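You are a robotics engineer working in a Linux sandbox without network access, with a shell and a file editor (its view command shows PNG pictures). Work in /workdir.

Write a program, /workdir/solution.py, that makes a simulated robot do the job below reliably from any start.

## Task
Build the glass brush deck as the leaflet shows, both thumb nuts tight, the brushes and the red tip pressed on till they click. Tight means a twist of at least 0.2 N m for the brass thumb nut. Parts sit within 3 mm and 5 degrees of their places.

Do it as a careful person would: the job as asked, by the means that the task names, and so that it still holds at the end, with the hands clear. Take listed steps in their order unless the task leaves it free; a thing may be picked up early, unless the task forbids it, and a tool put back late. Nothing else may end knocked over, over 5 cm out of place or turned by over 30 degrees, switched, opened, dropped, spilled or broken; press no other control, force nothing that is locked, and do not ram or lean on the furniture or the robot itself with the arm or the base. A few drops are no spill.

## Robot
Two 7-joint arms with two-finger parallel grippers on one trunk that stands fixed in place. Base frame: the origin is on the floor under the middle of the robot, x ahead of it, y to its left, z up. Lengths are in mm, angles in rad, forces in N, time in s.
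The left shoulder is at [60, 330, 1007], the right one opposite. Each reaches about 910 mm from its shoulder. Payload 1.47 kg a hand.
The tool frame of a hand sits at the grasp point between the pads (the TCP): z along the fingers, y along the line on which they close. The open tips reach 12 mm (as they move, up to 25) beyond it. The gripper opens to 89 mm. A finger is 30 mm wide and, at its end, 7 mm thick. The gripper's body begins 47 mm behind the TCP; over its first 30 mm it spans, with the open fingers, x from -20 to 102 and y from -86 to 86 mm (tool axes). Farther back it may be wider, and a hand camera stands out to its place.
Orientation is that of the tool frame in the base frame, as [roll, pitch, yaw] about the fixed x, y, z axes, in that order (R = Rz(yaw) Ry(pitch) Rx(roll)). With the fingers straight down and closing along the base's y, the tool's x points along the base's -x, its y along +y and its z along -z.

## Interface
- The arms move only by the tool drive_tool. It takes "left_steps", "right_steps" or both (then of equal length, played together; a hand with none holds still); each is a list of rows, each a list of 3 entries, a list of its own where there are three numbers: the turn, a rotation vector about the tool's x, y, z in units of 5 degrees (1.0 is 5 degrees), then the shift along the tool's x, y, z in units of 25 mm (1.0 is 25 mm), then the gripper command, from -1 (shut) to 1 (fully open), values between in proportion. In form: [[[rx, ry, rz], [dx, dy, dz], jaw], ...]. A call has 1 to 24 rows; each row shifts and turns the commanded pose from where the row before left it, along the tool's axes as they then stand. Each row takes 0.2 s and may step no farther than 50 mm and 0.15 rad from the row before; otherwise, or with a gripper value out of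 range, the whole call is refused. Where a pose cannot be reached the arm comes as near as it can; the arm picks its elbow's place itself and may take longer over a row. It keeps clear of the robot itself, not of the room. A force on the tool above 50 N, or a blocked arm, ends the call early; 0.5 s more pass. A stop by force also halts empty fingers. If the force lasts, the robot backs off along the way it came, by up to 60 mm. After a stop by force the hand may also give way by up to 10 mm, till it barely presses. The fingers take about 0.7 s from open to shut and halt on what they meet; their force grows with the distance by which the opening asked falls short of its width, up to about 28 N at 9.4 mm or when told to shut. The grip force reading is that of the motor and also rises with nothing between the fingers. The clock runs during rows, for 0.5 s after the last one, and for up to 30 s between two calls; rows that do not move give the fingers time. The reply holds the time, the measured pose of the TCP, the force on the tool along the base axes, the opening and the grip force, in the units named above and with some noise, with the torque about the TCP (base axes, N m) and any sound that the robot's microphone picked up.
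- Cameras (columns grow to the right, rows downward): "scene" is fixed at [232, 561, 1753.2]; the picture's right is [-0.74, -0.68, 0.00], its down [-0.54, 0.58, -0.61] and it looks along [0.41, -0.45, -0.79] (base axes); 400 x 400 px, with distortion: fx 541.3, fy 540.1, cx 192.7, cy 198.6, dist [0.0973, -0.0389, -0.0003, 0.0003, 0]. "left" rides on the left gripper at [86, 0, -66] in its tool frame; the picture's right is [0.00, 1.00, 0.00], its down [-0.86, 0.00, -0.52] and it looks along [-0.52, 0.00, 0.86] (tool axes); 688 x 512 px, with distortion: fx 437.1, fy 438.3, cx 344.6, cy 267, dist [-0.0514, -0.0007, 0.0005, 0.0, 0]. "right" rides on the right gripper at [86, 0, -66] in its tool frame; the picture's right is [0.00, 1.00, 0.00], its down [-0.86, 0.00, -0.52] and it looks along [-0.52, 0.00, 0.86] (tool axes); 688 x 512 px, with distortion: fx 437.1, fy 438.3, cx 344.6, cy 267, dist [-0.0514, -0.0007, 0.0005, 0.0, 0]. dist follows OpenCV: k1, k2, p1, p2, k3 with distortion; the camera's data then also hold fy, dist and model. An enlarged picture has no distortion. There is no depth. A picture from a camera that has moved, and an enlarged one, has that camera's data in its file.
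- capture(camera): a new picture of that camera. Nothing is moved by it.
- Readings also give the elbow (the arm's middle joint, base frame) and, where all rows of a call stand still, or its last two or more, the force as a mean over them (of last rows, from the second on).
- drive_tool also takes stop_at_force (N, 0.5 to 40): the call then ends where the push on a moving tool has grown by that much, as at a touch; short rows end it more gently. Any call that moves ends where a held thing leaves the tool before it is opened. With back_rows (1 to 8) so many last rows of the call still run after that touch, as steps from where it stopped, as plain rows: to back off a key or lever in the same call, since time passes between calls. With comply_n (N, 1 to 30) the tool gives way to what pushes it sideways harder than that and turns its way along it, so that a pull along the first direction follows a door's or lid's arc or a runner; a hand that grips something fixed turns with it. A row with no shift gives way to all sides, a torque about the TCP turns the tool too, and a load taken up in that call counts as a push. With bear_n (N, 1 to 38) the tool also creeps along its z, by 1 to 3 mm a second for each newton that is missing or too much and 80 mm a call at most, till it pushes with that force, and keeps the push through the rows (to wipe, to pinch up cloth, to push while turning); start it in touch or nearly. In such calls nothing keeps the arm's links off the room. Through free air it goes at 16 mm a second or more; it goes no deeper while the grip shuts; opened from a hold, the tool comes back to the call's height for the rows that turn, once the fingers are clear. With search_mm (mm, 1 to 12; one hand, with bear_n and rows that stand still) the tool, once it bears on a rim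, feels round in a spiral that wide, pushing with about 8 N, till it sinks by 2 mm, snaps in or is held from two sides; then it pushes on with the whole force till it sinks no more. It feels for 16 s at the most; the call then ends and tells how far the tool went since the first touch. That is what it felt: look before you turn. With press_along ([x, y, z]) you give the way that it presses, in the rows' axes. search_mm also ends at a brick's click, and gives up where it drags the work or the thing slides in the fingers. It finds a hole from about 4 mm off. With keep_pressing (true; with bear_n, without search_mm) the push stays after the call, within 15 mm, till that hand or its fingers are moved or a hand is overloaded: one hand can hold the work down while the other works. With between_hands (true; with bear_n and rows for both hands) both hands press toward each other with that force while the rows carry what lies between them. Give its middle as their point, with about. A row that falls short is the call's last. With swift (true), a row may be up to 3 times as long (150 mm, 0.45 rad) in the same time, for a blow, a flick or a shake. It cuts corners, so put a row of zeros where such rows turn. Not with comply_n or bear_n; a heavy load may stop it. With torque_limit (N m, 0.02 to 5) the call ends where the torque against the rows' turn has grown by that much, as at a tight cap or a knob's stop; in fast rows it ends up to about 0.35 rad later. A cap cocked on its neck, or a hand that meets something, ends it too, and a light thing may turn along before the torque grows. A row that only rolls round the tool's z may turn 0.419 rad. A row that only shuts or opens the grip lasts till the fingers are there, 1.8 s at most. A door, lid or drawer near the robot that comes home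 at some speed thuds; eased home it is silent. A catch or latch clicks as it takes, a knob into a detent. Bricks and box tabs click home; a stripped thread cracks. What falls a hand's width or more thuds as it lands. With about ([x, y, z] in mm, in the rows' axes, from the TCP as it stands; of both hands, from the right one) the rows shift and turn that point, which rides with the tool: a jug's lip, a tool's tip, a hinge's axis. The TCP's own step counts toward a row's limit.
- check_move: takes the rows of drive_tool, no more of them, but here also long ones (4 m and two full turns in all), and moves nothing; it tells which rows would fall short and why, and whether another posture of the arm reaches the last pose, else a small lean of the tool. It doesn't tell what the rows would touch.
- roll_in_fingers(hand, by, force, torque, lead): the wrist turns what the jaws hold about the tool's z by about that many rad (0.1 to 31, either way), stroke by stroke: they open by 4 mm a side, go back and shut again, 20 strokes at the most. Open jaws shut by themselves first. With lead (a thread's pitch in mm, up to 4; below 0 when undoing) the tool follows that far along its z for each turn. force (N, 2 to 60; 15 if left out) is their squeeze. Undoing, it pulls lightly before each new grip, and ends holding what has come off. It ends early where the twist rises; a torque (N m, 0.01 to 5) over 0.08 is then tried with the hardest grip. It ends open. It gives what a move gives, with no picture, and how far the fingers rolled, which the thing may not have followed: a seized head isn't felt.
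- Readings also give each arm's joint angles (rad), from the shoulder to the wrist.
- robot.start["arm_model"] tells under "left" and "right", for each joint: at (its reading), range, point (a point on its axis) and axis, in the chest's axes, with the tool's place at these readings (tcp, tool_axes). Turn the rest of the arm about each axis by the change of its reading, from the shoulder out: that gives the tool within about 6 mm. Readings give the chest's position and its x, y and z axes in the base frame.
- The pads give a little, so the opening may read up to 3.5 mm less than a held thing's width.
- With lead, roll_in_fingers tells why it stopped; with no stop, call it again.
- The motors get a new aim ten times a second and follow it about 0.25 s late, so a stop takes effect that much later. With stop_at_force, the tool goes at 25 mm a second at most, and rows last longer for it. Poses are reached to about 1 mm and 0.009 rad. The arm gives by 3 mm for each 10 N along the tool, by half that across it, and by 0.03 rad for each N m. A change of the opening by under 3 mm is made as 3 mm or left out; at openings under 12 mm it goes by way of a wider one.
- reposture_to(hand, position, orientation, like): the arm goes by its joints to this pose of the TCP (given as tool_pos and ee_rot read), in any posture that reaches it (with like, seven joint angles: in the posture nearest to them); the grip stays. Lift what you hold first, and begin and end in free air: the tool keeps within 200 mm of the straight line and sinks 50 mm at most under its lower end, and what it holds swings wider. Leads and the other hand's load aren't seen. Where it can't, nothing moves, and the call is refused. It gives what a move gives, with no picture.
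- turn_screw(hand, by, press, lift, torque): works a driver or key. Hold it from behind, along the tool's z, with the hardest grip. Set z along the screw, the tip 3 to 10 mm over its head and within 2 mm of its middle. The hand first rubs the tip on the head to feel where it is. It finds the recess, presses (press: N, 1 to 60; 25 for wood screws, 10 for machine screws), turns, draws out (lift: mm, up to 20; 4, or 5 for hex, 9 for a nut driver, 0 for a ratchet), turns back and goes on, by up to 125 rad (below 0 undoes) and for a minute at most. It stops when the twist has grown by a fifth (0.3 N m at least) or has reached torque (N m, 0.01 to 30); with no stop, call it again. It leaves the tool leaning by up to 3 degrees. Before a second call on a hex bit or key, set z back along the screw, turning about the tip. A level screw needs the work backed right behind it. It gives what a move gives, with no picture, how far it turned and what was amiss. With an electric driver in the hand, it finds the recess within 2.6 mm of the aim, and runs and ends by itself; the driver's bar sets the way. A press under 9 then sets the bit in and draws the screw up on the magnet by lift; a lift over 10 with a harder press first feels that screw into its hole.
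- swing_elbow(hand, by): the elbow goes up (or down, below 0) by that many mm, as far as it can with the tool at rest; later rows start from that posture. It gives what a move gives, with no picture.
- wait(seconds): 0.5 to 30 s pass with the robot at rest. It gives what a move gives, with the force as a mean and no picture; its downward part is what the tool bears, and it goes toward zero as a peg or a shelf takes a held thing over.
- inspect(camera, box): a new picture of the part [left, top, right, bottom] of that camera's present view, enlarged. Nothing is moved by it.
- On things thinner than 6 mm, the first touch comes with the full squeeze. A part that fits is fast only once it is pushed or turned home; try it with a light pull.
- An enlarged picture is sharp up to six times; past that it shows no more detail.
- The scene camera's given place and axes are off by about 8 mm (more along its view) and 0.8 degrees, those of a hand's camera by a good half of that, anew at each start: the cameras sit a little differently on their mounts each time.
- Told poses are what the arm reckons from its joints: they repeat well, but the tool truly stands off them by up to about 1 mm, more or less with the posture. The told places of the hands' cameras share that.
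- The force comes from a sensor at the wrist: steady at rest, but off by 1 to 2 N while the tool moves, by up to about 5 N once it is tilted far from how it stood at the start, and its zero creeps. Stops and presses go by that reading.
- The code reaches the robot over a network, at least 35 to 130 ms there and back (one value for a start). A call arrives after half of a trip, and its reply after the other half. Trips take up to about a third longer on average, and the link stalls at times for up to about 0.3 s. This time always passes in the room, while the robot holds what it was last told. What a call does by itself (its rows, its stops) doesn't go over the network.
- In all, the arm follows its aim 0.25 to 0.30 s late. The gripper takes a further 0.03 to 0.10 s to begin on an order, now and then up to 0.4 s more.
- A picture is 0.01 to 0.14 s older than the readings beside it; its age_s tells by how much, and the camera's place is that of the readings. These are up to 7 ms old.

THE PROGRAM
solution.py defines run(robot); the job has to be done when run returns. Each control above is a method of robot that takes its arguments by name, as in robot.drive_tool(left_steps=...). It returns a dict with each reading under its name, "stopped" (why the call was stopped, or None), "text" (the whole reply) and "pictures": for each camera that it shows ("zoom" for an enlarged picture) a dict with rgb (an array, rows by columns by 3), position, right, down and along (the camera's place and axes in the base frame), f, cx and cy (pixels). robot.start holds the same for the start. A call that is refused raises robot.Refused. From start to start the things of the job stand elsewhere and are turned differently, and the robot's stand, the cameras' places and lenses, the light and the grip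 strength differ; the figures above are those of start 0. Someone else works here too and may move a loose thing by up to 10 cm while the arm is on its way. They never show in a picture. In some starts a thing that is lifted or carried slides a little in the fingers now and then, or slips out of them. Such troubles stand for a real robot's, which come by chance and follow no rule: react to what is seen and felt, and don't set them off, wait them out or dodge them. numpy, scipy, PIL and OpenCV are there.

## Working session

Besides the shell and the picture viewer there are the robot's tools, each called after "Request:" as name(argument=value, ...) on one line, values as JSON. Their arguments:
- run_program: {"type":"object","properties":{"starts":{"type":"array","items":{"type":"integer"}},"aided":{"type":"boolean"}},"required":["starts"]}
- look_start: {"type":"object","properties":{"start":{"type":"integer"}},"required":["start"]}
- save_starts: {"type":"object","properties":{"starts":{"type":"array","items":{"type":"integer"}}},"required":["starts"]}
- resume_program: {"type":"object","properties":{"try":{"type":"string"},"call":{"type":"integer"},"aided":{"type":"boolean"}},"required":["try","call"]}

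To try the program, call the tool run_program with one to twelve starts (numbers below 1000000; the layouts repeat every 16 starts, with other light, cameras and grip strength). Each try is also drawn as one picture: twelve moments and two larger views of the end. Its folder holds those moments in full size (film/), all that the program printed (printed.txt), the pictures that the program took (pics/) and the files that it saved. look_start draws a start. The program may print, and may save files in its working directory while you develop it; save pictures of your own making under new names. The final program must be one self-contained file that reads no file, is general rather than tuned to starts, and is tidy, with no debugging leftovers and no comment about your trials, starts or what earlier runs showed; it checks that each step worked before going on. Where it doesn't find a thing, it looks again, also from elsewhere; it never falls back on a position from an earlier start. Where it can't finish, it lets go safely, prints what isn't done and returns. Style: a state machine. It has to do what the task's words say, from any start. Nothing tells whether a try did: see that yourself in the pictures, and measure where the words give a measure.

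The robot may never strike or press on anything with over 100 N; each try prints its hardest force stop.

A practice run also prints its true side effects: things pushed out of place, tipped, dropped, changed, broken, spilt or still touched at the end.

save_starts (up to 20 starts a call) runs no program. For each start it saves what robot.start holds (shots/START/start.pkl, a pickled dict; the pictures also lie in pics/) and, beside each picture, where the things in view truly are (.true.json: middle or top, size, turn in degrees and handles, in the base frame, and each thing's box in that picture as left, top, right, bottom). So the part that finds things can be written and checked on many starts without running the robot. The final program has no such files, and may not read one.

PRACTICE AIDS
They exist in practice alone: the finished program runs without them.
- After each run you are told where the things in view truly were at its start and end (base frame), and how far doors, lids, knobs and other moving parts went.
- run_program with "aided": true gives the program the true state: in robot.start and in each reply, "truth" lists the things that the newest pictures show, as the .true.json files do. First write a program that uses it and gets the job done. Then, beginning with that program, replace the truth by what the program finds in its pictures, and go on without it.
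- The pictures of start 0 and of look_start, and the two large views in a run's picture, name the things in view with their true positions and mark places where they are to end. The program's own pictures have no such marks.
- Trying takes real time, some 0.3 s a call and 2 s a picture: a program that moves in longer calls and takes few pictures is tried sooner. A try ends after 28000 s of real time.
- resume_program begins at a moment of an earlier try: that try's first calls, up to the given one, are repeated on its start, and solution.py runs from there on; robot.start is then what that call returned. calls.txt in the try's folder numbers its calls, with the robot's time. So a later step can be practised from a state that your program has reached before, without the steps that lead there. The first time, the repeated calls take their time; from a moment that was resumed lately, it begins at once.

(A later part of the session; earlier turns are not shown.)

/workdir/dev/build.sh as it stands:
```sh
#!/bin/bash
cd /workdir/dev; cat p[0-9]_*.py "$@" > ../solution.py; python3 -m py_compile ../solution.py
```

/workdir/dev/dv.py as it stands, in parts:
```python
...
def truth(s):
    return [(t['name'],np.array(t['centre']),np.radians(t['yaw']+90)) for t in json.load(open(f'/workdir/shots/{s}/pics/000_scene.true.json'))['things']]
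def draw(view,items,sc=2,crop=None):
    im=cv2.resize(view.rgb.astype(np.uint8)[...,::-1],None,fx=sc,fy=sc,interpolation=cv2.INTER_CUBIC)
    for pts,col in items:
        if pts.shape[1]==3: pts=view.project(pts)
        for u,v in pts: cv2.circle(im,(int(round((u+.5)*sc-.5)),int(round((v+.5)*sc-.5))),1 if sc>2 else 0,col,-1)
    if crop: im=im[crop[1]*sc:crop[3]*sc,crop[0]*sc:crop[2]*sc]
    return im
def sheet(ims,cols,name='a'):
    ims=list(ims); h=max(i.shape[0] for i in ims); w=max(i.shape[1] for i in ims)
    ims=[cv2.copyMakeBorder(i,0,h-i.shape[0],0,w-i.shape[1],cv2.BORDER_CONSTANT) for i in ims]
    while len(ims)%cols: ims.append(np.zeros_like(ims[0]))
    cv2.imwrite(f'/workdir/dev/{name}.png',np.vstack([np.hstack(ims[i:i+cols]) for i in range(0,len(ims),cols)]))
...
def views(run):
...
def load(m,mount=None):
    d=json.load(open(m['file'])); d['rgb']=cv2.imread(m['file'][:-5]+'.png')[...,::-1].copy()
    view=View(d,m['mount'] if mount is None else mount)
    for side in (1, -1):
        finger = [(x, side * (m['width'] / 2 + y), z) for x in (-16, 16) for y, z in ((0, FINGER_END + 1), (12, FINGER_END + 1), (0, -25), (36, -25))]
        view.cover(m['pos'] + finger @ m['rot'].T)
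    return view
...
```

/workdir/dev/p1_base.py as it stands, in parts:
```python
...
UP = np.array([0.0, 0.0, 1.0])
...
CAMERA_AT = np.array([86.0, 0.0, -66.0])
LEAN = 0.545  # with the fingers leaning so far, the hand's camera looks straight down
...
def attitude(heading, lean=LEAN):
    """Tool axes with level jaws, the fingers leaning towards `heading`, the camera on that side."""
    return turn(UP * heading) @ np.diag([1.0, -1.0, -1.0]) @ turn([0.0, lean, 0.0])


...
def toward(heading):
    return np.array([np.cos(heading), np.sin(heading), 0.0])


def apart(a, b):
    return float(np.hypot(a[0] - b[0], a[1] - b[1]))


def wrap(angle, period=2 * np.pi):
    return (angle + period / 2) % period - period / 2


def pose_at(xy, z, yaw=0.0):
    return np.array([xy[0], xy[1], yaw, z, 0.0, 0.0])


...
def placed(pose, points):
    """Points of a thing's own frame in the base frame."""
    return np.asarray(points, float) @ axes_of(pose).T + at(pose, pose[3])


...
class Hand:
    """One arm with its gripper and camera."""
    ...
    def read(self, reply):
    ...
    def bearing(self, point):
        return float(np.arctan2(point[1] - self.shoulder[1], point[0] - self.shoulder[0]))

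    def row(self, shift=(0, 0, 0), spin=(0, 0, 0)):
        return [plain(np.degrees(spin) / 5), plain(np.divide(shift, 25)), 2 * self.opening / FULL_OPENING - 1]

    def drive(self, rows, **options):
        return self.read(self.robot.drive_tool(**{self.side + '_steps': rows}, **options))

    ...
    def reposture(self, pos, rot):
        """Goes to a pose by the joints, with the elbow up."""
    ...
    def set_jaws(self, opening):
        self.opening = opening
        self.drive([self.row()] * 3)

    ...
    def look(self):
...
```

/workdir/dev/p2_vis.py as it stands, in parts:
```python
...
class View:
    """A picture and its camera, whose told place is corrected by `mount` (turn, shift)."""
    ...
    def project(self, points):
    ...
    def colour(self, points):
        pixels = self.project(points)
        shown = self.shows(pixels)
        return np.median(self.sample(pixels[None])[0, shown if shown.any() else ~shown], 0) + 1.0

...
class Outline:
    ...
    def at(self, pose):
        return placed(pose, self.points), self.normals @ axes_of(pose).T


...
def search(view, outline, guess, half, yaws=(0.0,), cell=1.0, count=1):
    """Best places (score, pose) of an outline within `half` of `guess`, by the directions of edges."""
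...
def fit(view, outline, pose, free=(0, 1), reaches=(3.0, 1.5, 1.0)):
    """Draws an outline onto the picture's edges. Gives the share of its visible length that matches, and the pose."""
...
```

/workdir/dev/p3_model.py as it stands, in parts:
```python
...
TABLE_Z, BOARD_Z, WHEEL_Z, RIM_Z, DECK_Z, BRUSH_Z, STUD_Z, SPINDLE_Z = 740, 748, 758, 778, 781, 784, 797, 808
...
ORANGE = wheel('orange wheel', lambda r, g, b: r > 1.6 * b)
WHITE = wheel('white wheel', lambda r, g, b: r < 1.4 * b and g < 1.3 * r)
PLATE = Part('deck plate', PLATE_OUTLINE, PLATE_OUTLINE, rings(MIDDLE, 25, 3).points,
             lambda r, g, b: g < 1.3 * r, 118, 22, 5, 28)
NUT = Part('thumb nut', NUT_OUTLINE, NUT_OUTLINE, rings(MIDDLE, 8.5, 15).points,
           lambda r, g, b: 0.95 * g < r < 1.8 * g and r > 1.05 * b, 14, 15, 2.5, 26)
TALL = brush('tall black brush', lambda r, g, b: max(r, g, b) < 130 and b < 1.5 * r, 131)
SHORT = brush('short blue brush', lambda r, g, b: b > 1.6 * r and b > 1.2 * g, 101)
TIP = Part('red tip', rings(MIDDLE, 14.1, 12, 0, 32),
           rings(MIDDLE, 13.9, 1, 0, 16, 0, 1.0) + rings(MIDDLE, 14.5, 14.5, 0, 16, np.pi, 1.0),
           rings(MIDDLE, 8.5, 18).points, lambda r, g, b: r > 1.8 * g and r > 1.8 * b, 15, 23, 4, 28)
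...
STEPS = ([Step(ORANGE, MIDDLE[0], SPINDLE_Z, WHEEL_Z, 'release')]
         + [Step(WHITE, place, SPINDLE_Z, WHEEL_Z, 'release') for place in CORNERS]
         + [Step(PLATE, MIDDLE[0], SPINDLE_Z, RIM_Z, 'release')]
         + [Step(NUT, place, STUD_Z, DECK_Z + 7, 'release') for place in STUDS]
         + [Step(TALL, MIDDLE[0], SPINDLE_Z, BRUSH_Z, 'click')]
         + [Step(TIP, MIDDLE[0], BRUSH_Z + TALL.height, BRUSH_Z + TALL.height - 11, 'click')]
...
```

View /workdir/start0/pics/000_scene.png

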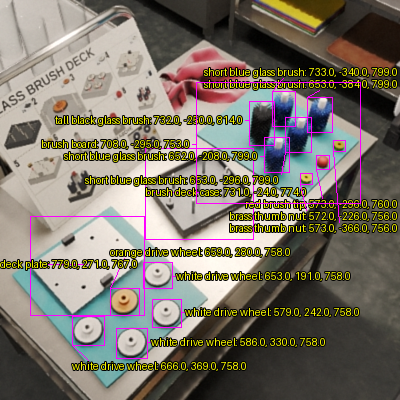

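```bash
cd /workdir/runs; ls | tail -20; cat 024_start22/log.txt | sed -n '/\[9/p'; grep -n "" 024_start22/calls.txt | sed -n 338,352p | cut -c1-400; nproc
```

```text
014_start0
015_start0
016_start0
017_start0
018_start0
019_start0
020_start0
021_start0
022_start0
023_start0
023_start3
023_start9
024_start17
024_start18
024_start19
024_start20
024_start21
024_start22
024_start23
024_start24
818 #331 [9find]   spot red tip 1.00 [ 566.69 -290.02    0.    748.      0.      0.  ] [199.62  59.41  48.16]
819 #333 [9grasp] hover 0.72 [-0.84 -0.06  0.    0.    0.    0.  ]
823 #336 [9grasp] in hand 0.97 [0.41 1.1  0.   0.   0.   0.  ]
830 #340 [9aim] in hand 0.94 [0.11 0.2  0.   0.   0.   0.  ]
830 #340 [9aim] case 0.67 [706.09  13.4   -0.27   0.     0.     0.  ]
836 #345 [9insert] insert [706.4   13.97   0.49 905.21   0.    -0.  ] [706.09  13.4 ] [0.4 1.7 0.5]
839 #346 [9click] press 16 [706.27  14.1    0.49 904.98   0.02  -0.03] [ 3.19  3.01 11.22] 
842 #347 [9click] !! right [698.5   9.2 937.3] 27.60 {'heard': 'snap'}
842 #347 [9click] press 24 [706.34  14.48   0.49 903.95   0.02  -0.05] [ 7.78  5.85 19.55] snap
842 #348 [9release] !! right [694.7   6.2 925.8] 41.50 {'stopped': 'stopped in row 1 (right hand): the force on the tool passed its limit at 50 N (the readings are from after the stop); the commande'}
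845 #351 [9check] check 1.00 [-0.02  0.77] 1.78
845 #351 [9check] case 0.71 [706.17  13.48  -0.27   0.     0.     0.  ]
338:338 827.4 s drive_tool
339:339 830.0 s drive_tool
340:340 830.2 s capture
341:341 831.5 s drive_tool
342:342 832.5 s drive_tool
343:343 833.6 s drive_tool
344:344 834.7 s drive_tool
345:345 836.2 s drive_tool
346:346 838.9 s drive_tool
347:347 841.6 s drive_tool
348:348 842.4 s drive_tool
349:349 843.7 s drive_tool
350:350 844.8 s drive_tool
351:351 844.9 s capture
352:352 847.4 s drive_tool
2
```

```bash
cd /workdir/runs; for r in 023_start9 023_start0 024_start17 024_start19 024_start20 024_start21 024_start22 024_start23 024_start24; do echo == $r; grep -E "\[(12)(click|insert)\]" $r/log.txt | grep -v "snap'}" | cut -c1-170 | head -7; done; grep -n "nut" 024_start2*/printed.txt 024_start17/printed.txt| head
```

```text
== 023_start9
871 #377 [12insert] insert [751.7  -91.42   0.33 785.3    0.     0.  ] [750.63 -91.27] [-0.4 -0.3  4. ]
874 #378 [12click] press 16 [752.13 -90.28   0.33 784.91   0.01  -0.02] [ 0.31 -0.4  13.16] 
876 #379 [12click] press 24 [753.51 -90.12   0.33 783.84   0.02  -0.03] [ 2.81  0.56 21.36] snap
== 023_start0
870 #358 [12insert] insert [761.12 -75.59   0.35 784.59  -0.     0.  ] [760.84 -75.37] [-0.4  0.1  0.9]
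872 #359 [12click] press 16 [761.73 -75.04   0.35 784.22   0.01  -0.02] [-0.15 -0.06 12.38] 
875 #360 [12click] press 24 [763.1  -74.22   0.34 782.5    0.01  -0.04] [ 2.32  1.43 21.24] snap
== 024_start17
887 #425 [12insert] insert [734.39 -16.08   0.43 784.32  -0.    -0.  ] [733.69 -15.67] [-1.2 -0.6  1.6]
890 #426 [12click] press 16 [735.55 -14.39   0.43 782.8    0.02  -0.03] [-0.31  0.05 12.2 ] snap
== 024_start19
927 #429 [12insert] insert [742.59 -69.41   0.36 785.01   0.    -0.  ] [742.1  -70.07] [0.8 0.7 4. ]
930 #430 [12click] press 16 [743.91 -68.74   0.36 784.74   0.01  -0.02] [ 3.11  1.43 12.68] 
933 #431 [12click] press 24 [744.31 -67.76   0.36 784.6    0.02  -0.02] [ 6.26  2.76 20.6 ] 
936 #432 [12click] !! right [736.6 -73.1 900.7] 17.60 {'stopped': 'stopped in row 10 (right hand): the arm was blocked (hand on something outside); the commanded pose is 
936 #432 [12click] press 33 [744.45 -67.61   0.35 785.18   0.03  -0.03] [ 9.55  4.24 28.62] 
975 #460 [12insert] insert [742.99 -69.25   0.36 784.84   0.    -0.01] [742.28 -70.03] [1.3 0.9 3.7]
978 #461 [12click] press 16 [743.99 -68.93   0.36 784.64   0.01  -0.02] [ 3.29  1.18 12.42] 
== 024_start20
889 #427 [12insert] insert [741.75 -52.6    0.39 785.03  -0.    -0.01] [740.87 -52.48] [-0.5 -0.4  4.2]
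892 #428 [12click] press 16 [742.96 -52.42   0.38 784.37   0.01  -0.03] [-0.25 -0.35 13.28] 
894 #429 [12click] press 24 [743.98 -51.36   0.39 783.61   0.02  -0.04] [ 2.24  0.73 21.94] snap
== 024_start21
910 #422 [12insert] insert [727.12 -31.17   0.42 784.32   0.    -0.  ] [725.95 -31.69] [-0.4  0.4  3.4]
912 #423 [12click] press 16 [728.01 -31.04   0.42 784.36   0.01  -0.03] [ 0.63  0.59 12.88] 
915 #424 [12click] press 24 [728.41 -30.4    0.41 783.3    0.02  -0.03] [ 4.    1.83 21.2 ] snap
== 024_start22
932 #416 [12insert] insert [737.1  -37.13   0.41 784.62   0.    -0.  ] [735.52 -37.78] [0.1 0.6 2.8]
935 #417 [12click] press 16 [738.11 -36.86   0.41 784.2    0.01  -0.03] [ 0.9   0.73 12.59] 
938 #418 [12click] press 24 [739.94 -36.57   0.41 783.15   0.01  -0.05] [ 3.79  2.5  21.12] snap
== 024_start23
938 #433 [12insert] insert [744.28 -65.15   0.36 785.12   0.    -0.  ] [743.78 -66.05] [0.1 0.4 0.5]
940 #434 [12click] press 16 [745.91 -64.51   0.36 784.72   0.01  -0.03] [ 0.61  0.25 11.92] 
943 #435 [12click] press 24 [747.23 -64.02   0.36 783.97   0.02  -0.04] [ 3.28  1.2  21.12] snap
== 024_start24
881 #418 [12insert] insert [765.82 -52.01   0.38 784.73   0.01  -0.  ] [764.83 -52.45] [-1.2  0.3  3.1]
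884 #419 [12click] press 16 [766.25 -51.89   0.37 784.8    0.01  -0.01] [ 2.78  1.85 12.1 ] 
886 #420 [12click] press 24 [766.71 -51.33   0.37 784.68   0.02  -0.02] [ 6.21  2.87 20.49] 
889 #421 [12click] !! right [759.6 -56.4 899.7] 17.50 {'stopped': 'stopped in row 10 (right hand): the arm was blocked (hand on something outside); the commanded pose is 
889 #421 [12click] press 33 [766.31 -50.13   0.36 784.89   0.04  -0.03] [ 8.76  4.02 28.77] 
924 #447 [12insert] insert [765.23 -51.85   0.37 784.93   0.01  -0.  ] [764.87 -52.53] [-1.3  0.5  3.5]
927 #448 [12click] press 16 [765.91 -51.3    0.37 784.7    0.01  -0.01] [ 2.11  1.77 12.32] 
024_start23/printed.txt:1:thumb nut, carry: it is not in the jaws as it should be
```

```bash
cd /workdir/dev; cat > t9.py <<'EOF'
from dv import *
for r in ['023_start9','024_start17','024_start19','024_start20','024_start21','024_start22','024_start23','024_start24']:
    out=[]
    for m in views(r):
        if m['state']=='aim' and m['done']>=10:
            c=m['case']; tgt=placed(c,at(STEPS[m['done']].place,0)); b=np.arctan2(tgt[1]+330,tgt[0]-60)
            out.append((m['done'],round(np.degrees(wrap(np.arctan2(c[1]-tgt[1],c[0]-tgt[0])-b))),round(apart(tgt,(60,-330)))))
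    print(r,out)
EOF
python3 t9.py
```

```text
023_start9 [(10, -166, 769), (11, -79, 698), (12, 110, 730), (13, 17, 655)]
024_start17 [(10, -150, 761), (11, -62, 680), (12, 126, 743), (13, 35, 660)]
024_start19 [(10, -154, 752), (11, -66, 672), (12, 123, 729), (12, 123, 730)]
024_start20 [(10, -163, 771), (11, -77, 698), (12, 113, 735), (13, 20, 658)]
024_start21 [(10, -144, 739), (11, -55, 656), (12, 132, 729), (13, 42, 646)]
024_start22 [(10, -179, 791), (11, -93, 732), (12, 96, 735), (13, 2, 673)]
024_start23 [(10, -165, 771), (11, -78, 699), (12, 111, 732), (13, 18, 657)]
024_start24 [(10, -155, 781), (11, -67, 702), (12, 122, 757), (12, 122, 758), (12, 122, 757)]
```

```bash
cd /workdir/dev; cat > x14.py <<'EOF'

def run(robot):
    global watch, keep
    watch = lambda *a: None
    keep = lambda *a: None
    h = Hand(robot, 'right'); h.opening = 0
    l = Hand(robot, 'left')
    print('start', h.pos, h.force, robot.start['text'][:600])
    r = robot.wait(seconds=0.5); h.read(r); print('after wait', h.pos, h.force)
    # left camera from the near-left, level-ish view of the tip
    tip = np.array([706., -22., 925.])
    rot = attitude(-0.45, 1.45)
    cam_along = rot @ np.array([-0.52, 0, 0.86])
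    pos = tip - 260 * cam_along - rot @ CAMERA_AT
    try:
        l.reposture(pos, rot)
        robot.capture(camera='left')
    except robot.Refused as e:
        print('refused', e)
    robot.inspect(camera='scene', box=[190, 110, 300, 220])
    robot.capture(camera='right')
EOF
./build.sh x_dev.py x14.py; grep "\[12aim\]" ../runs/024_start19/log.txt | head -3
```

```text
922 #425 [12aim] in hand 1.00 [0.77 0.08 0.   0.   0.   0.  ]
922 #425 [12aim] case 0.92 [694.23 -34.91   0.15   0.     0.     0.  ]
969 #455 [12aim] in hand 1.00 [0.67 0.85 0.   0.   0.   0.  ]
```

Request:
resume_program(try="024_start19", call=431)

```text
start 19: the program ran to its end; ended at 939 s after 5 calls; force stops 0; side effects: gb brush4 is still touched; gb tip is still touched; picture: runs/025_start19/film.png
truly, at the start (base frame, mm): brush deck case middle [693.0, -35.0, 774.0], turned -81.0 degrees; orange drive wheel middle [663.0, 280.0, 758.0], turned -96.0 degrees; white drive wheel middle [672.0, 369.0, 758.0], turned -96.0 degrees; white drive wheel middle [654.0, 192.0, 758.0], turned -96.0 degrees; white drive wheel middle [591.0, 333.0, 758.0], turned -96.0 degrees; white drive wheel middle [582.0, 244.0, 758.0], turned -96.0 degrees; deck plate middle [782.0, 268.0, 767.0], turned -96.0 degrees; tall black glass brush middle [735.0, -263.0, 814.0], turned -95.0 degrees; short blue glass brush middle [658.0, -213.0, 799.0], turned -95.0 degrees; short blue glass brush middle [651.0, -301.0, 799.0], turned -95.0 degrees; short blue glass brush middle [644.0, -389.0, 799.0], turned -95.0 degrees; short blue glass brush middle [727.0, -352.0, 799.0], turned -95.0 degrees; red brush tip middle [572.0, -295.0, 760.0], turned -95.0 degrees; brass thumb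 nut middle [577.0, -225.0, 756.0], turned -95.0 degrees; brass thumb nut middle [566.0, -364.0, 756.0], turned -95.0 degrees; drive wheel board middle [713.0, 275.0, 748.0], turned -96.0 degrees
truly, at the end (base frame, mm): brush deck case middle [692.0, -35.0, 774.0], turned -81.0 degrees; white drive wheel middle [645.0, 0.0, 768.0], turned -115.0 degrees; deck plate middle [693.0, -35.0, 789.0], turned -81.0 degrees; tall black glass brush middle [692.0, -35.0, 849.0], turned -76.0 degrees; short blue glass brush middle [727.0, 13.0, 834.0], turned -78.0 degrees; short blue glass brush middle [644.0, 0.0, 834.0], turned -69.0 degrees; short blue glass brush middle [644.0, -389.0, 799.0], turned -95.0 degrees; short blue glass brush middle [740.0, -70.0, 835.0], turned -73.0 degrees; red brush tip middle [692.0, -35.0, 915.0], turned -80.0 degrees; brass thumb nut middle [704.0, -112.0, 789.0], turned -124.0 degrees; brass thumb nut middle [680.0, 42.0, 789.0], turned -90.0 degrees; brush board middle [706.0, -305.0, 753.0], turned -95.0 degrees; brush deck leaflet middle [1005.0, 75.0, 873.0], turned -90.0 degrees; drive wheel board middle [713.0, 275.0, 748.0], turned -96.0 degrees; wine red napkin middle [994.0, -306.0, 757.0], its own corners [[950.0, -199.0, 741.0], [1083.0, -253.0, 749.0], [1035.0, -420.0, 741.0], [880.0, -365.0, 741.0]], 38% lying open; sample board middle [720.0, -300.0, 514.0], turned -90.0 degrees
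start [737.1 -72.3 900.3] [ 6.26  2.76 20.6 ] t: 932.7
left_tool_pos: [519.5, 330.3, 1020.5]
left_ee_rot: [-3.14, -0.546, -0.004]
left_ft_force: [-0.2, -0.8, 0.3]
left_mean force: [-0.27, -0.74, 0.35]
left_moment: [0.13, -0.03, 0.07]
left_gripper_width: 38.9
left_gripper_force: 0.2
left_joint angles: [0.023, -0.408, -0.023, 2.506, -0.017, 0.499, 0.009]
left_elbow: [-8.0, 333.0, 1296.9]
right_tool_pos: [737.1, -72.3, 900.3]
right_ee_rot: [-3.127, -0.576, 0.351]
right_ft_force: [6.8, 2.8, 22.8]
right_mean force: [6.26, 2.76, 20.6]
right_moment: [0.05, 0.63, -0.29]
right_gripper_width: 17.6
right_gripper_force: 27.8
right_joint angles: [0.3,
after wait [737.1 -72.3 900.3] [ 6.64  2.82 22.78]
```

```bash
cd /workdir/runs/025_start19; ls pics; cd /workdir/dev; python3 - <<'EOF'
import cv2,glob,numpy as np
fs=sorted(f for f in glob.glob('/workdir/runs/025_start19/pics/*.png') if not f.split('/')[-1].startswith('000'))
ims=[cv2.imread(f) for f in fs[-3:-1]]
ims=[cv2.resize(i,(int(i.shape[1]*512/i.shape[0]),512)) for i in ims]
cv2.imwrite('a.png',np.hstack(ims))
EOF
```

```text
488_left.json
488_left.png
489_zoom.json
489_zoom.png
490_right.json
490_right.png
```

View /workdir/dev/a.png

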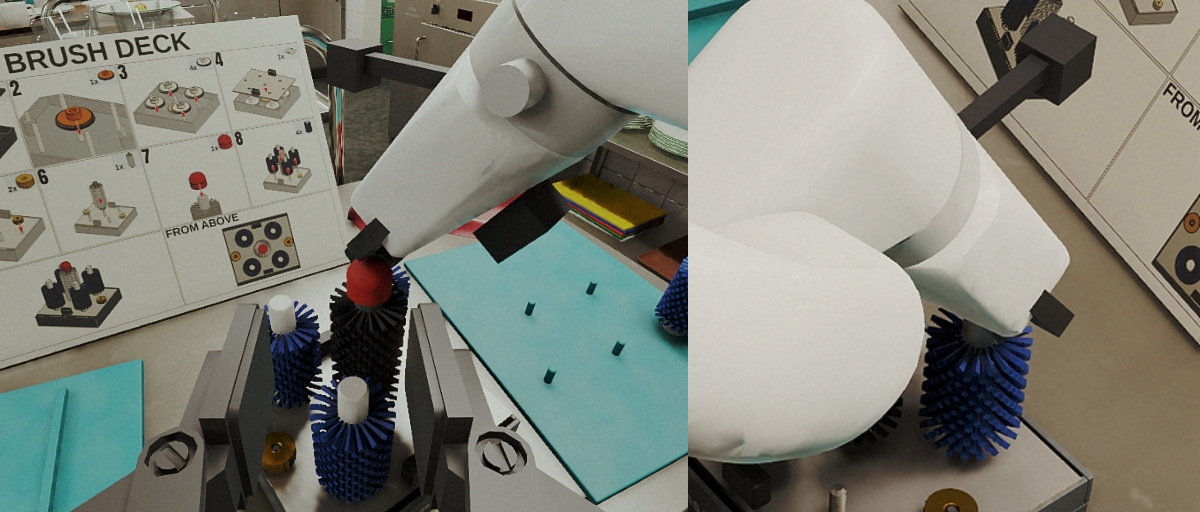

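```bash
cd /workdir/dev; cat > x15.py <<'EOF'

def run(robot):
    global watch, keep
    watch = lambda *a: None
    keep = lambda *a: None
    h = Hand(robot, 'right'); h.opening = 0
    print('start', h.pos, h.force)
    print(robot.start['text'][-500:])
    r = robot.wait(seconds=0.5); h.read(r); print('after wait', h.pos, h.force)
    h.drive([h.row()]*2); print('still', h.pos, h.force)
    way = (UP + 0.35 * toward(h.bearing(h.pos))); way /= np.linalg.norm(way)
    for k in range(7):
        s = h.drive([h.row(h.rot.T @ way * 3)] + [h.row()]*2); print('up 3', h.pos, h.force, s)
        if h.force[2] < 2: break
    h.set_jaws(44); print('open', h.pos, h.force)
EOF
./build.sh x_dev.py x15.py
```

```text
(no output)
```

Request:
resume_program(try="024_start22", call=347)

```text
start 22: the program ran to its end; ended at 855 s after 10 calls; force stops 0; side effects: none; picture: runs/026_start22/film.png
truly, at the start (base frame, mm): brush deck case middle [709.0, 14.0, 774.0], turned -106.0 degrees; orange drive wheel middle [659.0, 298.0, 758.0], turned -92.0 degrees; white drive wheel middle [661.0, 387.0, 758.0], turned -92.0 degrees; white drive wheel middle [656.0, 209.0, 758.0], turned -92.0 degrees; white drive wheel middle [583.0, 345.0, 758.0], turned -92.0 degrees; white drive wheel middle [580.0, 256.0, 758.0], turned -92.0 degrees; deck plate middle [779.0, 295.0, 767.0], turned -92.0 degrees; tall black glass brush middle [729.0, -254.0, 814.0], turned -93.0 degrees; short blue glass brush middle [652.0, -207.0, 799.0], turned -93.0 degrees; short blue glass brush middle [647.0, -295.0, 799.0], turned -93.0 degrees; short blue glass brush middle [643.0, -383.0, 799.0], turned -93.0 degrees; short blue glass brush middle [725.0, -344.0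, 799.0], turned -93.0 degrees; red brush tip middle [567.0, -291.0, 760.0], turned -93.0 degrees; brass thumb nut middle [571.0, -221.0, 756.0], turned -93.0 degrees; brass thumb nut middle [564.0, -361.0, 756.0], turned -93.0 degrees; drive wheel board middle [709.0, 297.0, 748.0], turned -92.0 degrees
truly, at the end (base frame, mm): brush deck case middle [707.0, 13.0, 774.0], turned -105.0 degrees; orange drive wheel middle [707.0, 13.0, 768.0], turned -113.0 degrees; white drive wheel middle [737.0, -39.0, 768.0], turned -125.0 degrees; white drive wheel middle [656.0, -16.0, 768.0], turned -114.0 degrees; white drive wheel middle [678.0, 65.0, 768.0], turned -116.0 degrees; white drive wheel middle [759.0, 43.0, 768.0], turned -105.0 degrees; deck plate middle [708.0, 13.0, 789.0], turned -105.0 degrees; tall black glass brush middle [707.0, 13.0, 849.0], turned -72.0 degrees; short blue glass brush middle [651.0, -207.0, 799.0], turned -93.0 degrees; short blue glass brush middle [647.0, -295.0, 799.0], turned -93.0 degrees; short blue glass brush middle [643.0, -383.0, 799.0], turned -93.0 degrees; red brush tip middle [707.0, 13.0, 915.0], turned -76.0 degrees; brass thumb nut middle [686.0, -62.0, 789.0], turned -118.0 degrees; brass thumb nut middle [728.0, 88.0, 789.0], turned -86.0 degrees; brush deck leaflet middle [992.0, 108.0, 873.0], turned -91.0 degrees; drive wheel board middle [709.0, 297.0, 748.0], turned -92.0 degrees
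start [698.6   9.1 937.3] [ 7.78  5.85 19.55]
37.3]
right_ee_rot: [3.136, -0.599, 0.489]
right_ft_force: [8.6, 6.6, 20.9]
right_mean force: [7.78, 5.85, 19.55]
right_moment: [-0.01, -0.34, -0.03]
right_gripper_width: 27.6
right_gripper_force: 28.2
right_joint angles: [0.396, 0.545, 0.105, 1.637, -0.131, 0.367, 0.089]
right_elbow: [238.9, -249.1, 1230.0]
right joints allow a turn about the tool's z of: [3.665, -3.665]
chest position: [-0.3, 0.1, 1007.0]
chest axes: [[1.0, 0.0, 0.0003], [0.0, 1.0, -0.0001], [-0.0003, 0.0001, 1.0]]
heard: snap
after wait [698.4   8.9 936.9] [ 8.47  6.47 20.84]
still [696.9   8.5 934.1] [ 6.4   5.33 19.66]
up 3 [697.    8.6 934. ] [ 4.36  4.27 17.98] None
up 3 [697.2   8.7 934. ] [ 4.09  4.36 15.79] None
up 3 [697.4   8.8 934.1] [ 3.13  4.   13.43] None
up 3 [697.8   8.6 934.4] [ 1.11  2.09 12.14] None
up 3 [697.9   8.7 934.5] [0.37 1.95 9.71] None
up 3 [697.9   8.7 934.5] [1.66 2.56 6.78] None
up 3 [698.1   8.7 934.5] [0.8  2.17 4.54] None
open [698.    8.7 934.6] [ 0.38  1.23 -0.05]
```

```bash
cat /workdir/runs/026*/printed.txt
```

```text
start [698.6   9.1 937.3] [ 7.78  5.85 19.55]
37.3]
right_ee_rot: [3.136, -0.599, 0.489]
right_ft_force: [8.6, 6.6, 20.9]
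right_mean force: [7.78, 5.85, 19.55]
right_moment: [-0.01, -0.34, -0.03]
right_gripper_width: 27.6
right_gripper_force: 28.2
right_joint angles: [0.396, 0.545, 0.105, 1.637, -0.131, 0.367, 0.089]
right_elbow: [238.9, -249.1, 1230.0]
right joints allow a turn about the tool's z of: [3.665, -3.665]
chest position: [-0.3, 0.1, 1007.0]
chest axes: [[1.0, 0.0, 0.0003], [0.0, 1.0, -0.0001], [-0.0003, 0.0001, 1.0]]
heard: snap
after wait [698.4   8.9 936.9] [ 8.47  6.47 20.84]
still [696.9   8.5 934.1] [ 6.4   5.33 19.66]
up 3 [697.    8.6 934. ] [ 4.36  4.27 17.98] None
up 3 [697.2   8.7 934. ] [ 4.09  4.36 15.79] None
up 3 [697.4   8.8 934.1] [ 3.13  4.   13.43] None
up 3 [697.8   8.6 934.4] [ 1.11  2.09 12.14] None
up 3 [697.9   8.7 934.5] [0.37 1.95 9.71] None
up 3 [697.9   8.7 934.5] [1.66 2.56 6.78] None
up 3 [698.1   8.7 934.5] [0.8  2.17 4.54] None
open [698.    8.7 934.6] [ 0.38  1.23 -0.05]
```

```bash
cd /workdir/runs; grep -E "!!" 02[34]_*/log.txt | grep -v "'snap'}" | cut -c1-260 | head -30; cat 02[34]_*/printed.txt | sort | uniq -c | sort -rn | head; grep -h "in hand" 02[34]_*/log.txt | awk '{print $3, $6, $7,$8,$9,$10,$11,$12,$13}' | tr -d '[]' | awk '{d=sqrt($3*$3+$4*$4); if (d>2 || $2<0.8) print}' | head -30
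```

```text
023_start0/log.txt:339 #198 [6tighten] !! right [710.5 -99.5 808.8] 36.80 {'right hand out of reach, approached as far as the arm can': 'row 7 (row 7: joint 7 at its end (1 is at the shoulder); short by 1.0 mm and 0.105 rad)'}
023_start0/log.txt:401 #200 [6tighten] !! right [710.5 -99.5 808.3] 38.10 {'right hand out of reach, approached as far as the arm can': 'row 4 (row 4: joint 7 at its end (1 is at the shoulder); short by 0.0 mm and 0.105 rad)'}
023_start0/log.txt:439 #202 [6tighten] !! right [ 711.  -100.   807.1] 37.10 {'right hand out of reach, approached as far as the arm can': 'row 11 (row 11: joint 7 at its end (1 is at the shoulder); short by 0.0 mm and 0.087 rad)'}
023_start0/log.txt:499 #225 [7insert] !! right [744.2  47.2 817.7] 25.00 {'stopped': 'stopped in row 10 (right hand): it sank and bears again, or is held from two sides; the commanded pose is now the measured one'}
023_start0/log.txt:572 #238 [7tighten] !! left [750.2  53.4 811.9] 36.80 {'left hand out of reach, approached as far as the arm can': 'row 6 (row 6: joint 7 at its end (1 is at the shoulder); short by 1.0 mm and 0.105 rad)'}
023_start0/log.txt:636 #240 [7tighten] !! left [748.   53.  810.8] 37.10 {'left hand out of reach, approached as far as the arm can': 'row 3 (row 3: joint 7 at its end (1 is at the shoulder); short by 1.0 mm and 0.052 rad)'}
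023_start0/log.txt:684 #242 [7tighten] !! left [749.3  54.3 810.4] 39.70 {'left hand out of reach, approached as far as the arm can': 'row 12 (row 12: joint 7 at its end (1 is at the shoulder); short by 0.0 mm and 0.105 rad)'}
023_start0/log.txt:878 #362 [12release] !! right [748.6 -79.8 927.7] 33.90 {'stopped': 'stopped in row 3 (right hand): the held thing left the tool; the commanded pose is now the measured one'}
023_start9/log.txt:332 #206 [6tighten] !! right [ 704.5 -125.2  808.5] 38.90 {'right hand out of reach, approached as far as the arm can': 'row 7 (row 7: joint 7 at its end (1 is at the shoulder); short by 0.0 mm and 0.07 rad)'}
023_start9/log.txt:395 #208 [6tighten] !! right [ 704.3 -125.6  807.7] 38.00 {'right hand out of reach, approached as far as the arm can': 'row 4 (row 4: joint 7 at its end (1 is at the shoulder); short by 0.0 mm and 0.122 rad)'}
023_start9/log.txt:435 #210 [6tighten] !! right [ 703.8 -122.9  808.2] 38.90 {'right hand out of reach, approached as far as the arm can': 'row 16 (row 16: joint 7 at its end (1 is at the shoulder); short by 2.0 mm and 0.14 rad)'}
023_start9/log.txt:560 #245 [7tighten] !! left [719.1  30.8 810.8] 38.00 {'left hand out of reach, approached as far as the arm can': 'row 6 (row 6: joint 7 at its end (1 is at the shoulder); short by 1.0 mm and 0.105 rad)'}
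023_start9/log.txt:623 #247 [7tighten] !! left [718.7  31.7 808.3] 39.30 {'left hand out of reach, approached as far as the arm can': 'row 4 (row 4: joint 7 at its end (1 is at the shoulder); short by 1.0 mm and 0.122 rad)'}
023_start9/log.txt:672 #249 [7tighten] !! left [719.2  32.1 809.1] 37.20 {'left hand out of reach, approached as far as the arm can': 'row 14 (row 14: joint 7 at its end (1 is at the shoulder); short by 0.0 mm and 0.105 rad)'}
023_start9/log.txt:810 #329 [10release] !! right [747.9 -14.4 933.5] 33.60 {'stopped': 'stopped in row 3 (right hand): the held thing left the tool; the commanded pose is now the measured one'}
024_start17/log.txt:255 #197 [6insert] !! right [698.  -62.3 819.2] 24.80 {'stopped': 'stopped in row 10 (right hand): it sank and bears again, or is held from two sides; the commanded pose is now the measured one'}
024_start19/log.txt:936 #432 [12click] !! right [736.6 -73.1 900.7] 17.60 {'stopped': 'stopped in row 10 (right hand): the arm was blocked (hand on something outside); the commanded pose is now the measured one'}
024_start19/log.txt:984 #463 [12click] !! right [736.2 -72.4 900.7] 17.60 {'stopped': 'stopped in row 10 (right hand): the arm was blocked (hand on something outside); the commanded pose is now the measured one'}
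024_start22/log.txt:842 #348 [9release] !! right [694.7   6.2 925.8] 41.50 {'stopped': 'stopped in row 1 (right hand): the force on the tool passed its limit at 50 N (the readings are from after the stop); the commande'}
024_start23/log.txt:516 #251 [7carry] !! right [ 568.4 -386.7  853.7] 0.00 {'stopped': 'stopped in row 4 (right hand): the held thing left the tool; the commanded pose is now the measured one'}
024_start24/log.txt:787 #343 [9release] !! right [702.  -24.  967.3] 44.40 {'stopped': 'stopped in row 3 (right hand): the held thing left the tool; the commanded pose is now the measured one'}
024_start24/log.txt:889 #421 [12click] !! right [759.6 -56.4 899.7] 17.50 {'stopped': 'stopped in row 10 (right hand): the arm was blocked (hand on something outside); the commanded pose is now the measured one'}
024_start24/log.txt:932 #450 [12click] !! right [758.9 -56.  900.2] 17.50 {'stopped': 'stopped in row 10 (right hand): the arm was blocked (hand on something outside); the commanded pose is now the measured one'}
024_start24/log.txt:974 #477 [12click] !! right [759.8 -55.1 899.9] 17.50 {'stopped': 'stopped in row 10 (right hand): the arm was blocked (hand on something outside); the commanded pose is now the measured one'}
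     13 not done: short blue brush
      8 thumb nut, recover: 1.3550561797752807 is not a number from -1 to 1
      6 short blue brush, recover: 1.350561797752809 is not a number from -1 to 1
      5 short blue brush, recover: 1.3550561797752807 is not a number from -1 to 1
      5 short blue brush, click: no click
      4 not done: white wheel
      3 short blue brush, find: none is to be seen
      3 not done: thumb nut
      2 not done: tall black brush
      2 not done: red tip
5aim 0.79 -0.18 -0.23 0. 0.04 0.01 -0. 
7aim 0.78 -0.18 -0.37 0. 0. 0. 0. 
2grasp 0.97 0.65 2.34 0. 0. 0. 0. 
4grasp 0.95 0.24 2.36 0. 0. 0. 0. 
7aim 0.70 -0.52 0.14 0. 0. 0. 0. 
5aim 0.76  0.4 0.02 -0. -0.31 0. 0.
6grasp 0.93  0.48 -3.29 0. 0. 0. 0.
7grasp 1.00 -0.15 -2.18 0. 0. 0. 0. 
7aim 0.66 0.29 0.01 0. 0. 0. 0. 
9grasp 1.00  0.73 -2.6 0. 0. 0. 0.
1grasp 0.98 0.61 1.99 0. 0. 0. 0. 
4grasp 0.95 0.24 2.25 0. 0. 0. 0. 
0grasp 0.98  0.53 -2.11 0. 0. 0. 0.
3grasp 0.98  0.32 -2.05 0. 0. 0. 0.
5grasp 0.77 -0.01 -1.93 0. 0.1 0. 0. 
5aim 0.78  0. -0.23 -0. -0.4 0. 0.
7aim 0.73 0.45 0.17 0. 0. 0. 0. 
5grasp 0.76  0.25 0.13 0.01 0.1 -0.01 0.
5aim 0.75  0.1 0.07 -0. -0.58 0.01 0.
7aim 0.68 -0.37 0.29 0. 0. 0. 0. 
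1grasp 0.97 -0.23 -2.33 0. 0. 0. 0. 
2grasp 0.98 -0.35 -1.99 0. 0. 0. 0. 
5aim 0.72 -0.53 -0.66 -0. 0.12 0.01 0. 
7aim 0.75  0.29 -0.77 0. 0. 0. 0.
11aim 1.00 2. 0.65 0. 0. 0. 0. 
5aim 0.77 -0.23 0.24 -0. -0.11 0.01 -0. 
7aim 0.69 0.17 0.8 0. 0. 0. 0. 
7aim 0.78 -0.79 1.01 0. 0. 0. 0. 
```

```bash
cd /workdir/dev; cat > t10.py <<'EOF'
from dv import *
import collections
res=collections.defaultdict(lambda:([],[]))
names={'orange':ORANGE,'white':WHITE,'deck plate':PLATE,'tall':TALL,'short':SHORT,'red brush':TIP,'brass':NUT}
for r in ['023_start0','023_start9']+[f'024_start{k}' for k in range(17,25)]:
    s=int(r.split('start')[1])%16
    T=truth(s)
    for m in [m for m in views(r) if m['state']=='prepare'][-2:]:
        v=load(m)
        for key,part in names.items():
            if part is PLATE: continue
            tr=[c for n,c,y in T if n.startswith(key)]
            for score,pose in search(v,part.outline,pose_at(v.pos,BOARD_Z),240,count=11):
                if score<0.3: continue
                share,pose=fit(v,part.outline,pose)
                col=v.colour(placed(pose,part.patch))
                d=min(apart(pose,c) for c in tr)
                if share>0.5 and (part is NUT or part.colour(*col)): res[key][d>6].append((round(share,2),*( [] if d<=6 and part is not NUT else [tuple(int(c) for c in col)])))
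for k,(a,b) in res.items(): print(k,len(a),sorted(a)[:5],'FALSE',len(b),sorted(b)[-8:])
EOF
python3 t10.py
```

```text
orange 10 [(0.92,), (0.94,), (0.95,), (0.95,), (0.97,)] FALSE 0 []
white 40 [(0.8,), (0.8,), (0.81,), (0.84,), (0.84,)] FALSE 0 []
tall 10 [(0.96,), (1.0,), (1.0,), (1.0,), (1.0,)] FALSE 0 []
short 40 [(0.81,), (0.85,), (0.85,), (0.85,), (0.85,)] FALSE 0 []
red brush 10 [(0.66,), (0.69,), (0.69,), (0.72,), (0.72,)] FALSE 0 []
brass 20 [(0.88, (201, 199, 137)), (0.94, (142, 117, 27)), (0.94, (187, 175, 91)), (0.94, (217, 214, 171)), (0.96, (150, 122, 22))] FALSE 7 [(0.52, (26, 42, 89)), (0.52, (32, 56, 117)), (0.54, (42, 69, 145)), (0.56, (29, 56, 116)), (0.56, (31, 57, 112)), (0.58, (25, 49, 105)), (0.58, (28, 47, 94))]
```

```bash
cd /workdir/dev; cat > x16.py <<'EOF'

def run(robot):
    global watch, keep
    watch = lambda *a: None
    keep = lambda *a: None
    h = Hand(robot, 'right'); l = Hand(robot, 'left')
    out = []
    rot = attitude(-np.pi/2, np.pi/2 + LEAN)
    rot = attitude(-np.pi/2, np.pi/2 + 0.3)
    along = rot @ np.array([-0.52, 0, 0.86])
    target = np.array([520., -130., 1130.])
    l.reposture(target - 420 * along - rot @ CAMERA_AT, rot)
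    for heading, w in ((0, 44), (np.pi/2, 18), (np.pi/2, 70)):
        h.opening = w
        h.reposture([520, -130, 1050], attitude(heading, 0)); h.set_jaws(w)
        v = l.look()
        out.append((v.picture, h.pos, h.rot, h.width))
    pickle.dump(out, open('shape.pkl', 'wb'))
EOF
./build.sh x_dev.py x16.py
```

```text
(no output)
```

Request:
run_program(starts=[0])

```text
start 0: the program crashed; ended at 0 s after 1 calls; force stops 0; side effects: none; picture: runs/027_start0/film.png
truly, at the start (base frame, mm): brush deck case middle [731.0, -24.0, 774.0], turned -105.0 degrees; orange drive wheel middle [659.0, 280.0, 758.0], turned -94.0 degrees; white drive wheel middle [666.0, 369.0, 758.0], turned -94.0 degrees; white drive wheel middle [653.0, 191.0, 758.0], turned -94.0 degrees; white drive wheel middle [586.0, 330.0, 758.0], turned -94.0 degrees; white drive wheel middle [579.0, 242.0, 758.0], turned -94.0 degrees; deck plate middle [779.0, 271.0, 767.0], turned -94.0 degrees; tall black glass brush middle [732.0, -250.0, 814.0], turned -90.0 degrees; short blue glass brush middle [652.0, -208.0, 799.0], turned -90.0 degrees; short blue glass brush middle [653.0, -296.0, 799.0], turned -90.0 degrees; short blue glass brush middle [653.0, -384.0, 799.0], turned -90.0 degrees; short blue glass brush middle [733.0, -340.0, 799.0], turned -90.0 degrees; red brush tip middle [573.0, -296.0, 760.0], turned -90.0 degrees; brass thumb nut middle [572.0, -226.0, 756.0], turned -90.0 degrees; brass thumb nut middle [573.0, -366.0, 756.0], turned -90.0 degrees; brush board middle [708.0, -295.0, 753.0], turned -90.0 degrees
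truly, at the end (base frame, mm): brush deck case middle [731.0, -24.0, 774.0], turned -105.0 degrees; orange drive wheel middle [659.0, 280.0, 758.0], turned -94.0 degrees; white drive wheel middle [666.0, 369.0, 758.0], turned -94.0 degrees; white drive wheel middle [653.0, 191.0, 758.0], turned -94.0 degrees; white drive wheel middle [586.0, 330.0, 758.0], turned -94.0 degrees; white drive wheel middle [579.0, 242.0, 758.0], turned -94.0 degrees; deck plate middle [779.0, 271.0, 767.0], turned -94.0 degrees; tall black glass brush middle [732.0, -250.0, 814.0], turned -90.0 degrees; short blue glass brush middle [652.0, -208.0, 799.0], turned -90.0 degrees; short blue glass brush middle [653.0, -296.0, 799.0], turned -90.0 degrees; short blue glass brush middle [653.0, -384.0, 799.0], turned -90.0 degrees; short blue glass brush middle [733.0, -340.0, 799.0], turned -90.0 degrees; red brush tip middle [573.0, -296.0, 760.0], turned -90.0 degrees; brass thumb nut middle [572.0, -226.0, 756.0], turned -90.0 degrees; brass thumb nut middle [573.0, -366.0, 756.0], turned -90.0 degrees; brush board middle [708.0, -295.0, 753.0], turned -90.0 degrees
Traceback (most recent call last):
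  File "solution.py", line 907, in run
    l.reposture(target - 420 * along - rot @ CAMERA_AT, rot)
    ~~~~~~~~~~~^^^^^^^^^^^^^^^^^^^^^^^^^^^^^^^^^^^^^^^^^^^^^
  File "solution.py", line 157, in reposture
    self.read(self.robot.reposture_to(hand=self.side, position=plain(pos), like=plain(like),
              ~~~~~~~~~~~~~~~~~~~~~~~^^^^^^^^^^^^^^^^^^^^^^^^^^^^^^^^^^^^^^^^^^^^^^^^^^^^^^^
Refused: it found no way there; nothing moved
```

```bash
cd /workdir/dev; cat > t11.py <<'EOF'
from dv import *
ims=[]
for k,(pic,pos,rot,w) in enumerate(pickle.load(open(glob.glob('/workdir/runs/027*/shape.pkl')[0],'rb'))):
    v=View(pic,np.zeros(6))
    a=np.arange(-120,121,20); z=np.arange(-240,41,20)
    g=np.array([(x,0,zz) if k==0 else (0,x,zz) for x in a for zz in z],float)
    px=v.project(pos+g@rot.T)
    im=draw(v,[],2)
    for (u,t),q in zip(px,g):
        cv2.circle(im,(int(u*2),int(t*2)),2,(0,0,255) if (q[0]+q[1])%100 or q[2]%100 else (0,255,0),-1)
    c=(px.mean(0)*2).astype(int)
    ims.append(im[max(0,c[1]-380):c[1]+330,c[0]-260:c[0]+260])
sheet(ims,3)
EOF
python3 t11.py
```

```text
Traceback (most recent call last):
  File "/workdir/dev/t11.py", line 3, in <module>
    for k,(pic,pos,rot,w) in enumerate(pickle.load(open(glob.glob('/workdir/runs/027*/shape.pkl')[0],'rb'))):
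                                                        ~~~~~~~~~~~~~~~~~~~~~~~~~~~~~~~~~~~~~~~~~^^^
IndexError: list index out of range
```

View /workdir/dev/a.png

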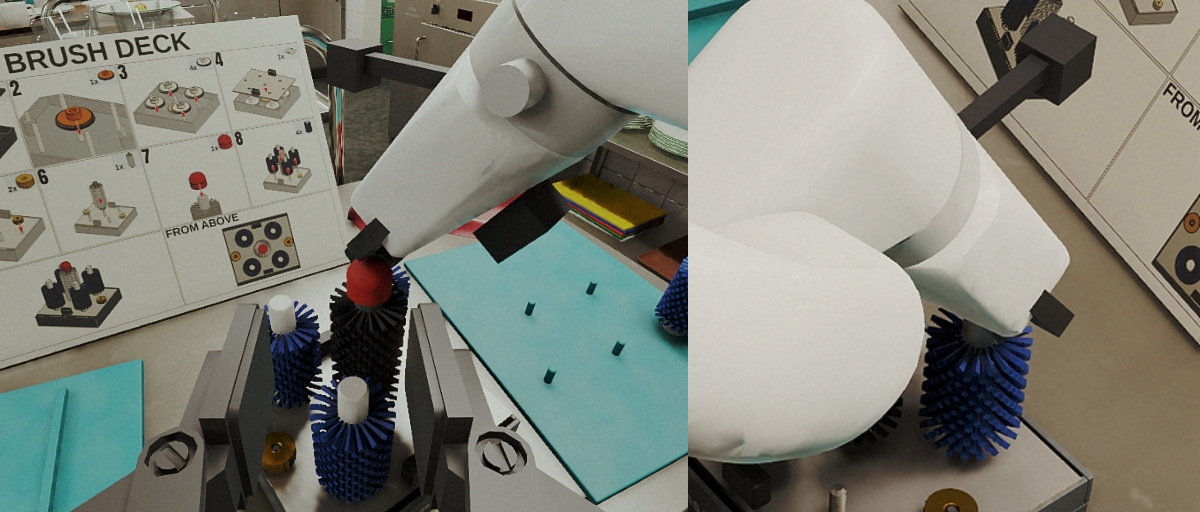

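```bash
cd /workdir/dev; cat > x16.py <<'EOF'

def run(robot):
    global watch, keep
    watch = lambda *a: None
    keep = lambda *a: None
    h = Hand(robot, 'right'); l = Hand(robot, 'left')
    out = []
    target = np.array([640., -60., 1130.])
    for hd, lean in ((-1.2, 1.9), (-1.0, 1.9), (-0.9, 1.7), (-0.8, 1.5), (-0.6, 1.45)):
        rot = attitude(hd, lean)
        along = rot @ np.array([-0.52, 0, 0.86])
        try:
            l.reposture(target - 380 * along - rot @ CAMERA_AT, rot); print(hd, lean); break
        except robot.Refused as e:
            print(e)
    for heading, w in ((hd + np.pi/2, 44), (hd + np.pi, 18), (hd + np.pi, 70)):
        h.opening = w
        h.reposture([640, -60, 1050], attitude(heading, 0)); h.set_jaws(w)
        v = l.look()
        out.append((v.picture, h.pos, h.rot, h.width))
    pickle.dump(out, open('shape.pkl', 'wb'))
EOF
./build.sh x_dev.py x16.py; sed -i 's/027\*/028*/' t11.py
```

```text
(no output)
```

Request:
resume_program(try="024_start22", call=2)

```text
start 22: the program ran to its end; ended at 22 s after 10 calls; force stops 0; side effects: none; picture: runs/028_start22/film.png
truly, at the start (base frame, mm): brush deck case middle [709.0, 14.0, 774.0], turned -106.0 degrees; orange drive wheel middle [659.0, 298.0, 758.0], turned -92.0 degrees; white drive wheel middle [661.0, 387.0, 758.0], turned -92.0 degrees; white drive wheel middle [656.0, 209.0, 758.0], turned -92.0 degrees; white drive wheel middle [583.0, 345.0, 758.0], turned -92.0 degrees; white drive wheel middle [580.0, 256.0, 758.0], turned -92.0 degrees; deck plate middle [779.0, 295.0, 767.0], turned -92.0 degrees; tall black glass brush middle [729.0, -254.0, 814.0], turned -93.0 degrees; short blue glass brush middle [652.0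, -207.0, 799.0], turned -93.0 degrees; short blue glass brush middle [647.0, -295.0, 799.0], turned -93.0 degrees; short blue glass brush middle [643.0, -383.0, 799.0], turned -93.0 degrees; short blue glass brush middle [725.0, -344.0, 799.0], turned -93.0 degrees; red brush tip middle [567.0, -291.0, 760.0], turned -93.0 degrees; brass thumb nut middle [571.0, -221.0, 756.0], turned -93.0 degrees; brass thumb nut middle [564.0, -361.0, 756.0], turned -93.0 degrees; drive wheel board middle [709.0, 297.0, 748.0], turned -92.0 degrees
truly, at the end (base frame, mm): brush deck case middle [709.0, 14.0, 774.0], turned -106.0 degrees; orange drive wheel middle [659.0, 298.0, 758.0], turned -92.0 degrees; white drive wheel middle [661.0, 387.0, 758.0], turned -92.0 degrees; white drive wheel middle [656.0, 209.0, 758.0], turned -92.0 degrees; white drive wheel middle [583.0, 345.0, 758.0], turned -92.0 degrees; white drive wheel middle [580.0, 256.0, 758.0], turned -92.0 degrees; deck plate middle [779.0, 295.0, 767.0], turned -92.0 degrees; tall black glass brush middle [729.0, -254.0, 814.0], turned -93.0 degrees; short blue glass brush middle [652.0, -207.0, 799.0], turned -93.0 degrees; short blue glass brush middle [647.0, -295.0, 799.0], turned -93.0 degrees; short blue glass brush middle [643.0, -383.0, 799.0], turned -93.0 degrees; short blue glass brush middle [725.0, -344.0, 799.0], turned -93.0 degrees; red brush tip middle [567.0, -291.0, 760.0], turned -93.0 degrees; brass thumb nut middle [571.0, -221.0, 756.0], turned -93.0 degrees; brass thumb nut middle [564.0, -361.0, 756.0], turned -93.0 degrees; brush board middle [702.0, -298.0, 753.0], turned -93.0 degrees
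-1.2 1.9
```

```bash
cd /workdir/dev; python3 t11.py
```

```text
(no output)
```

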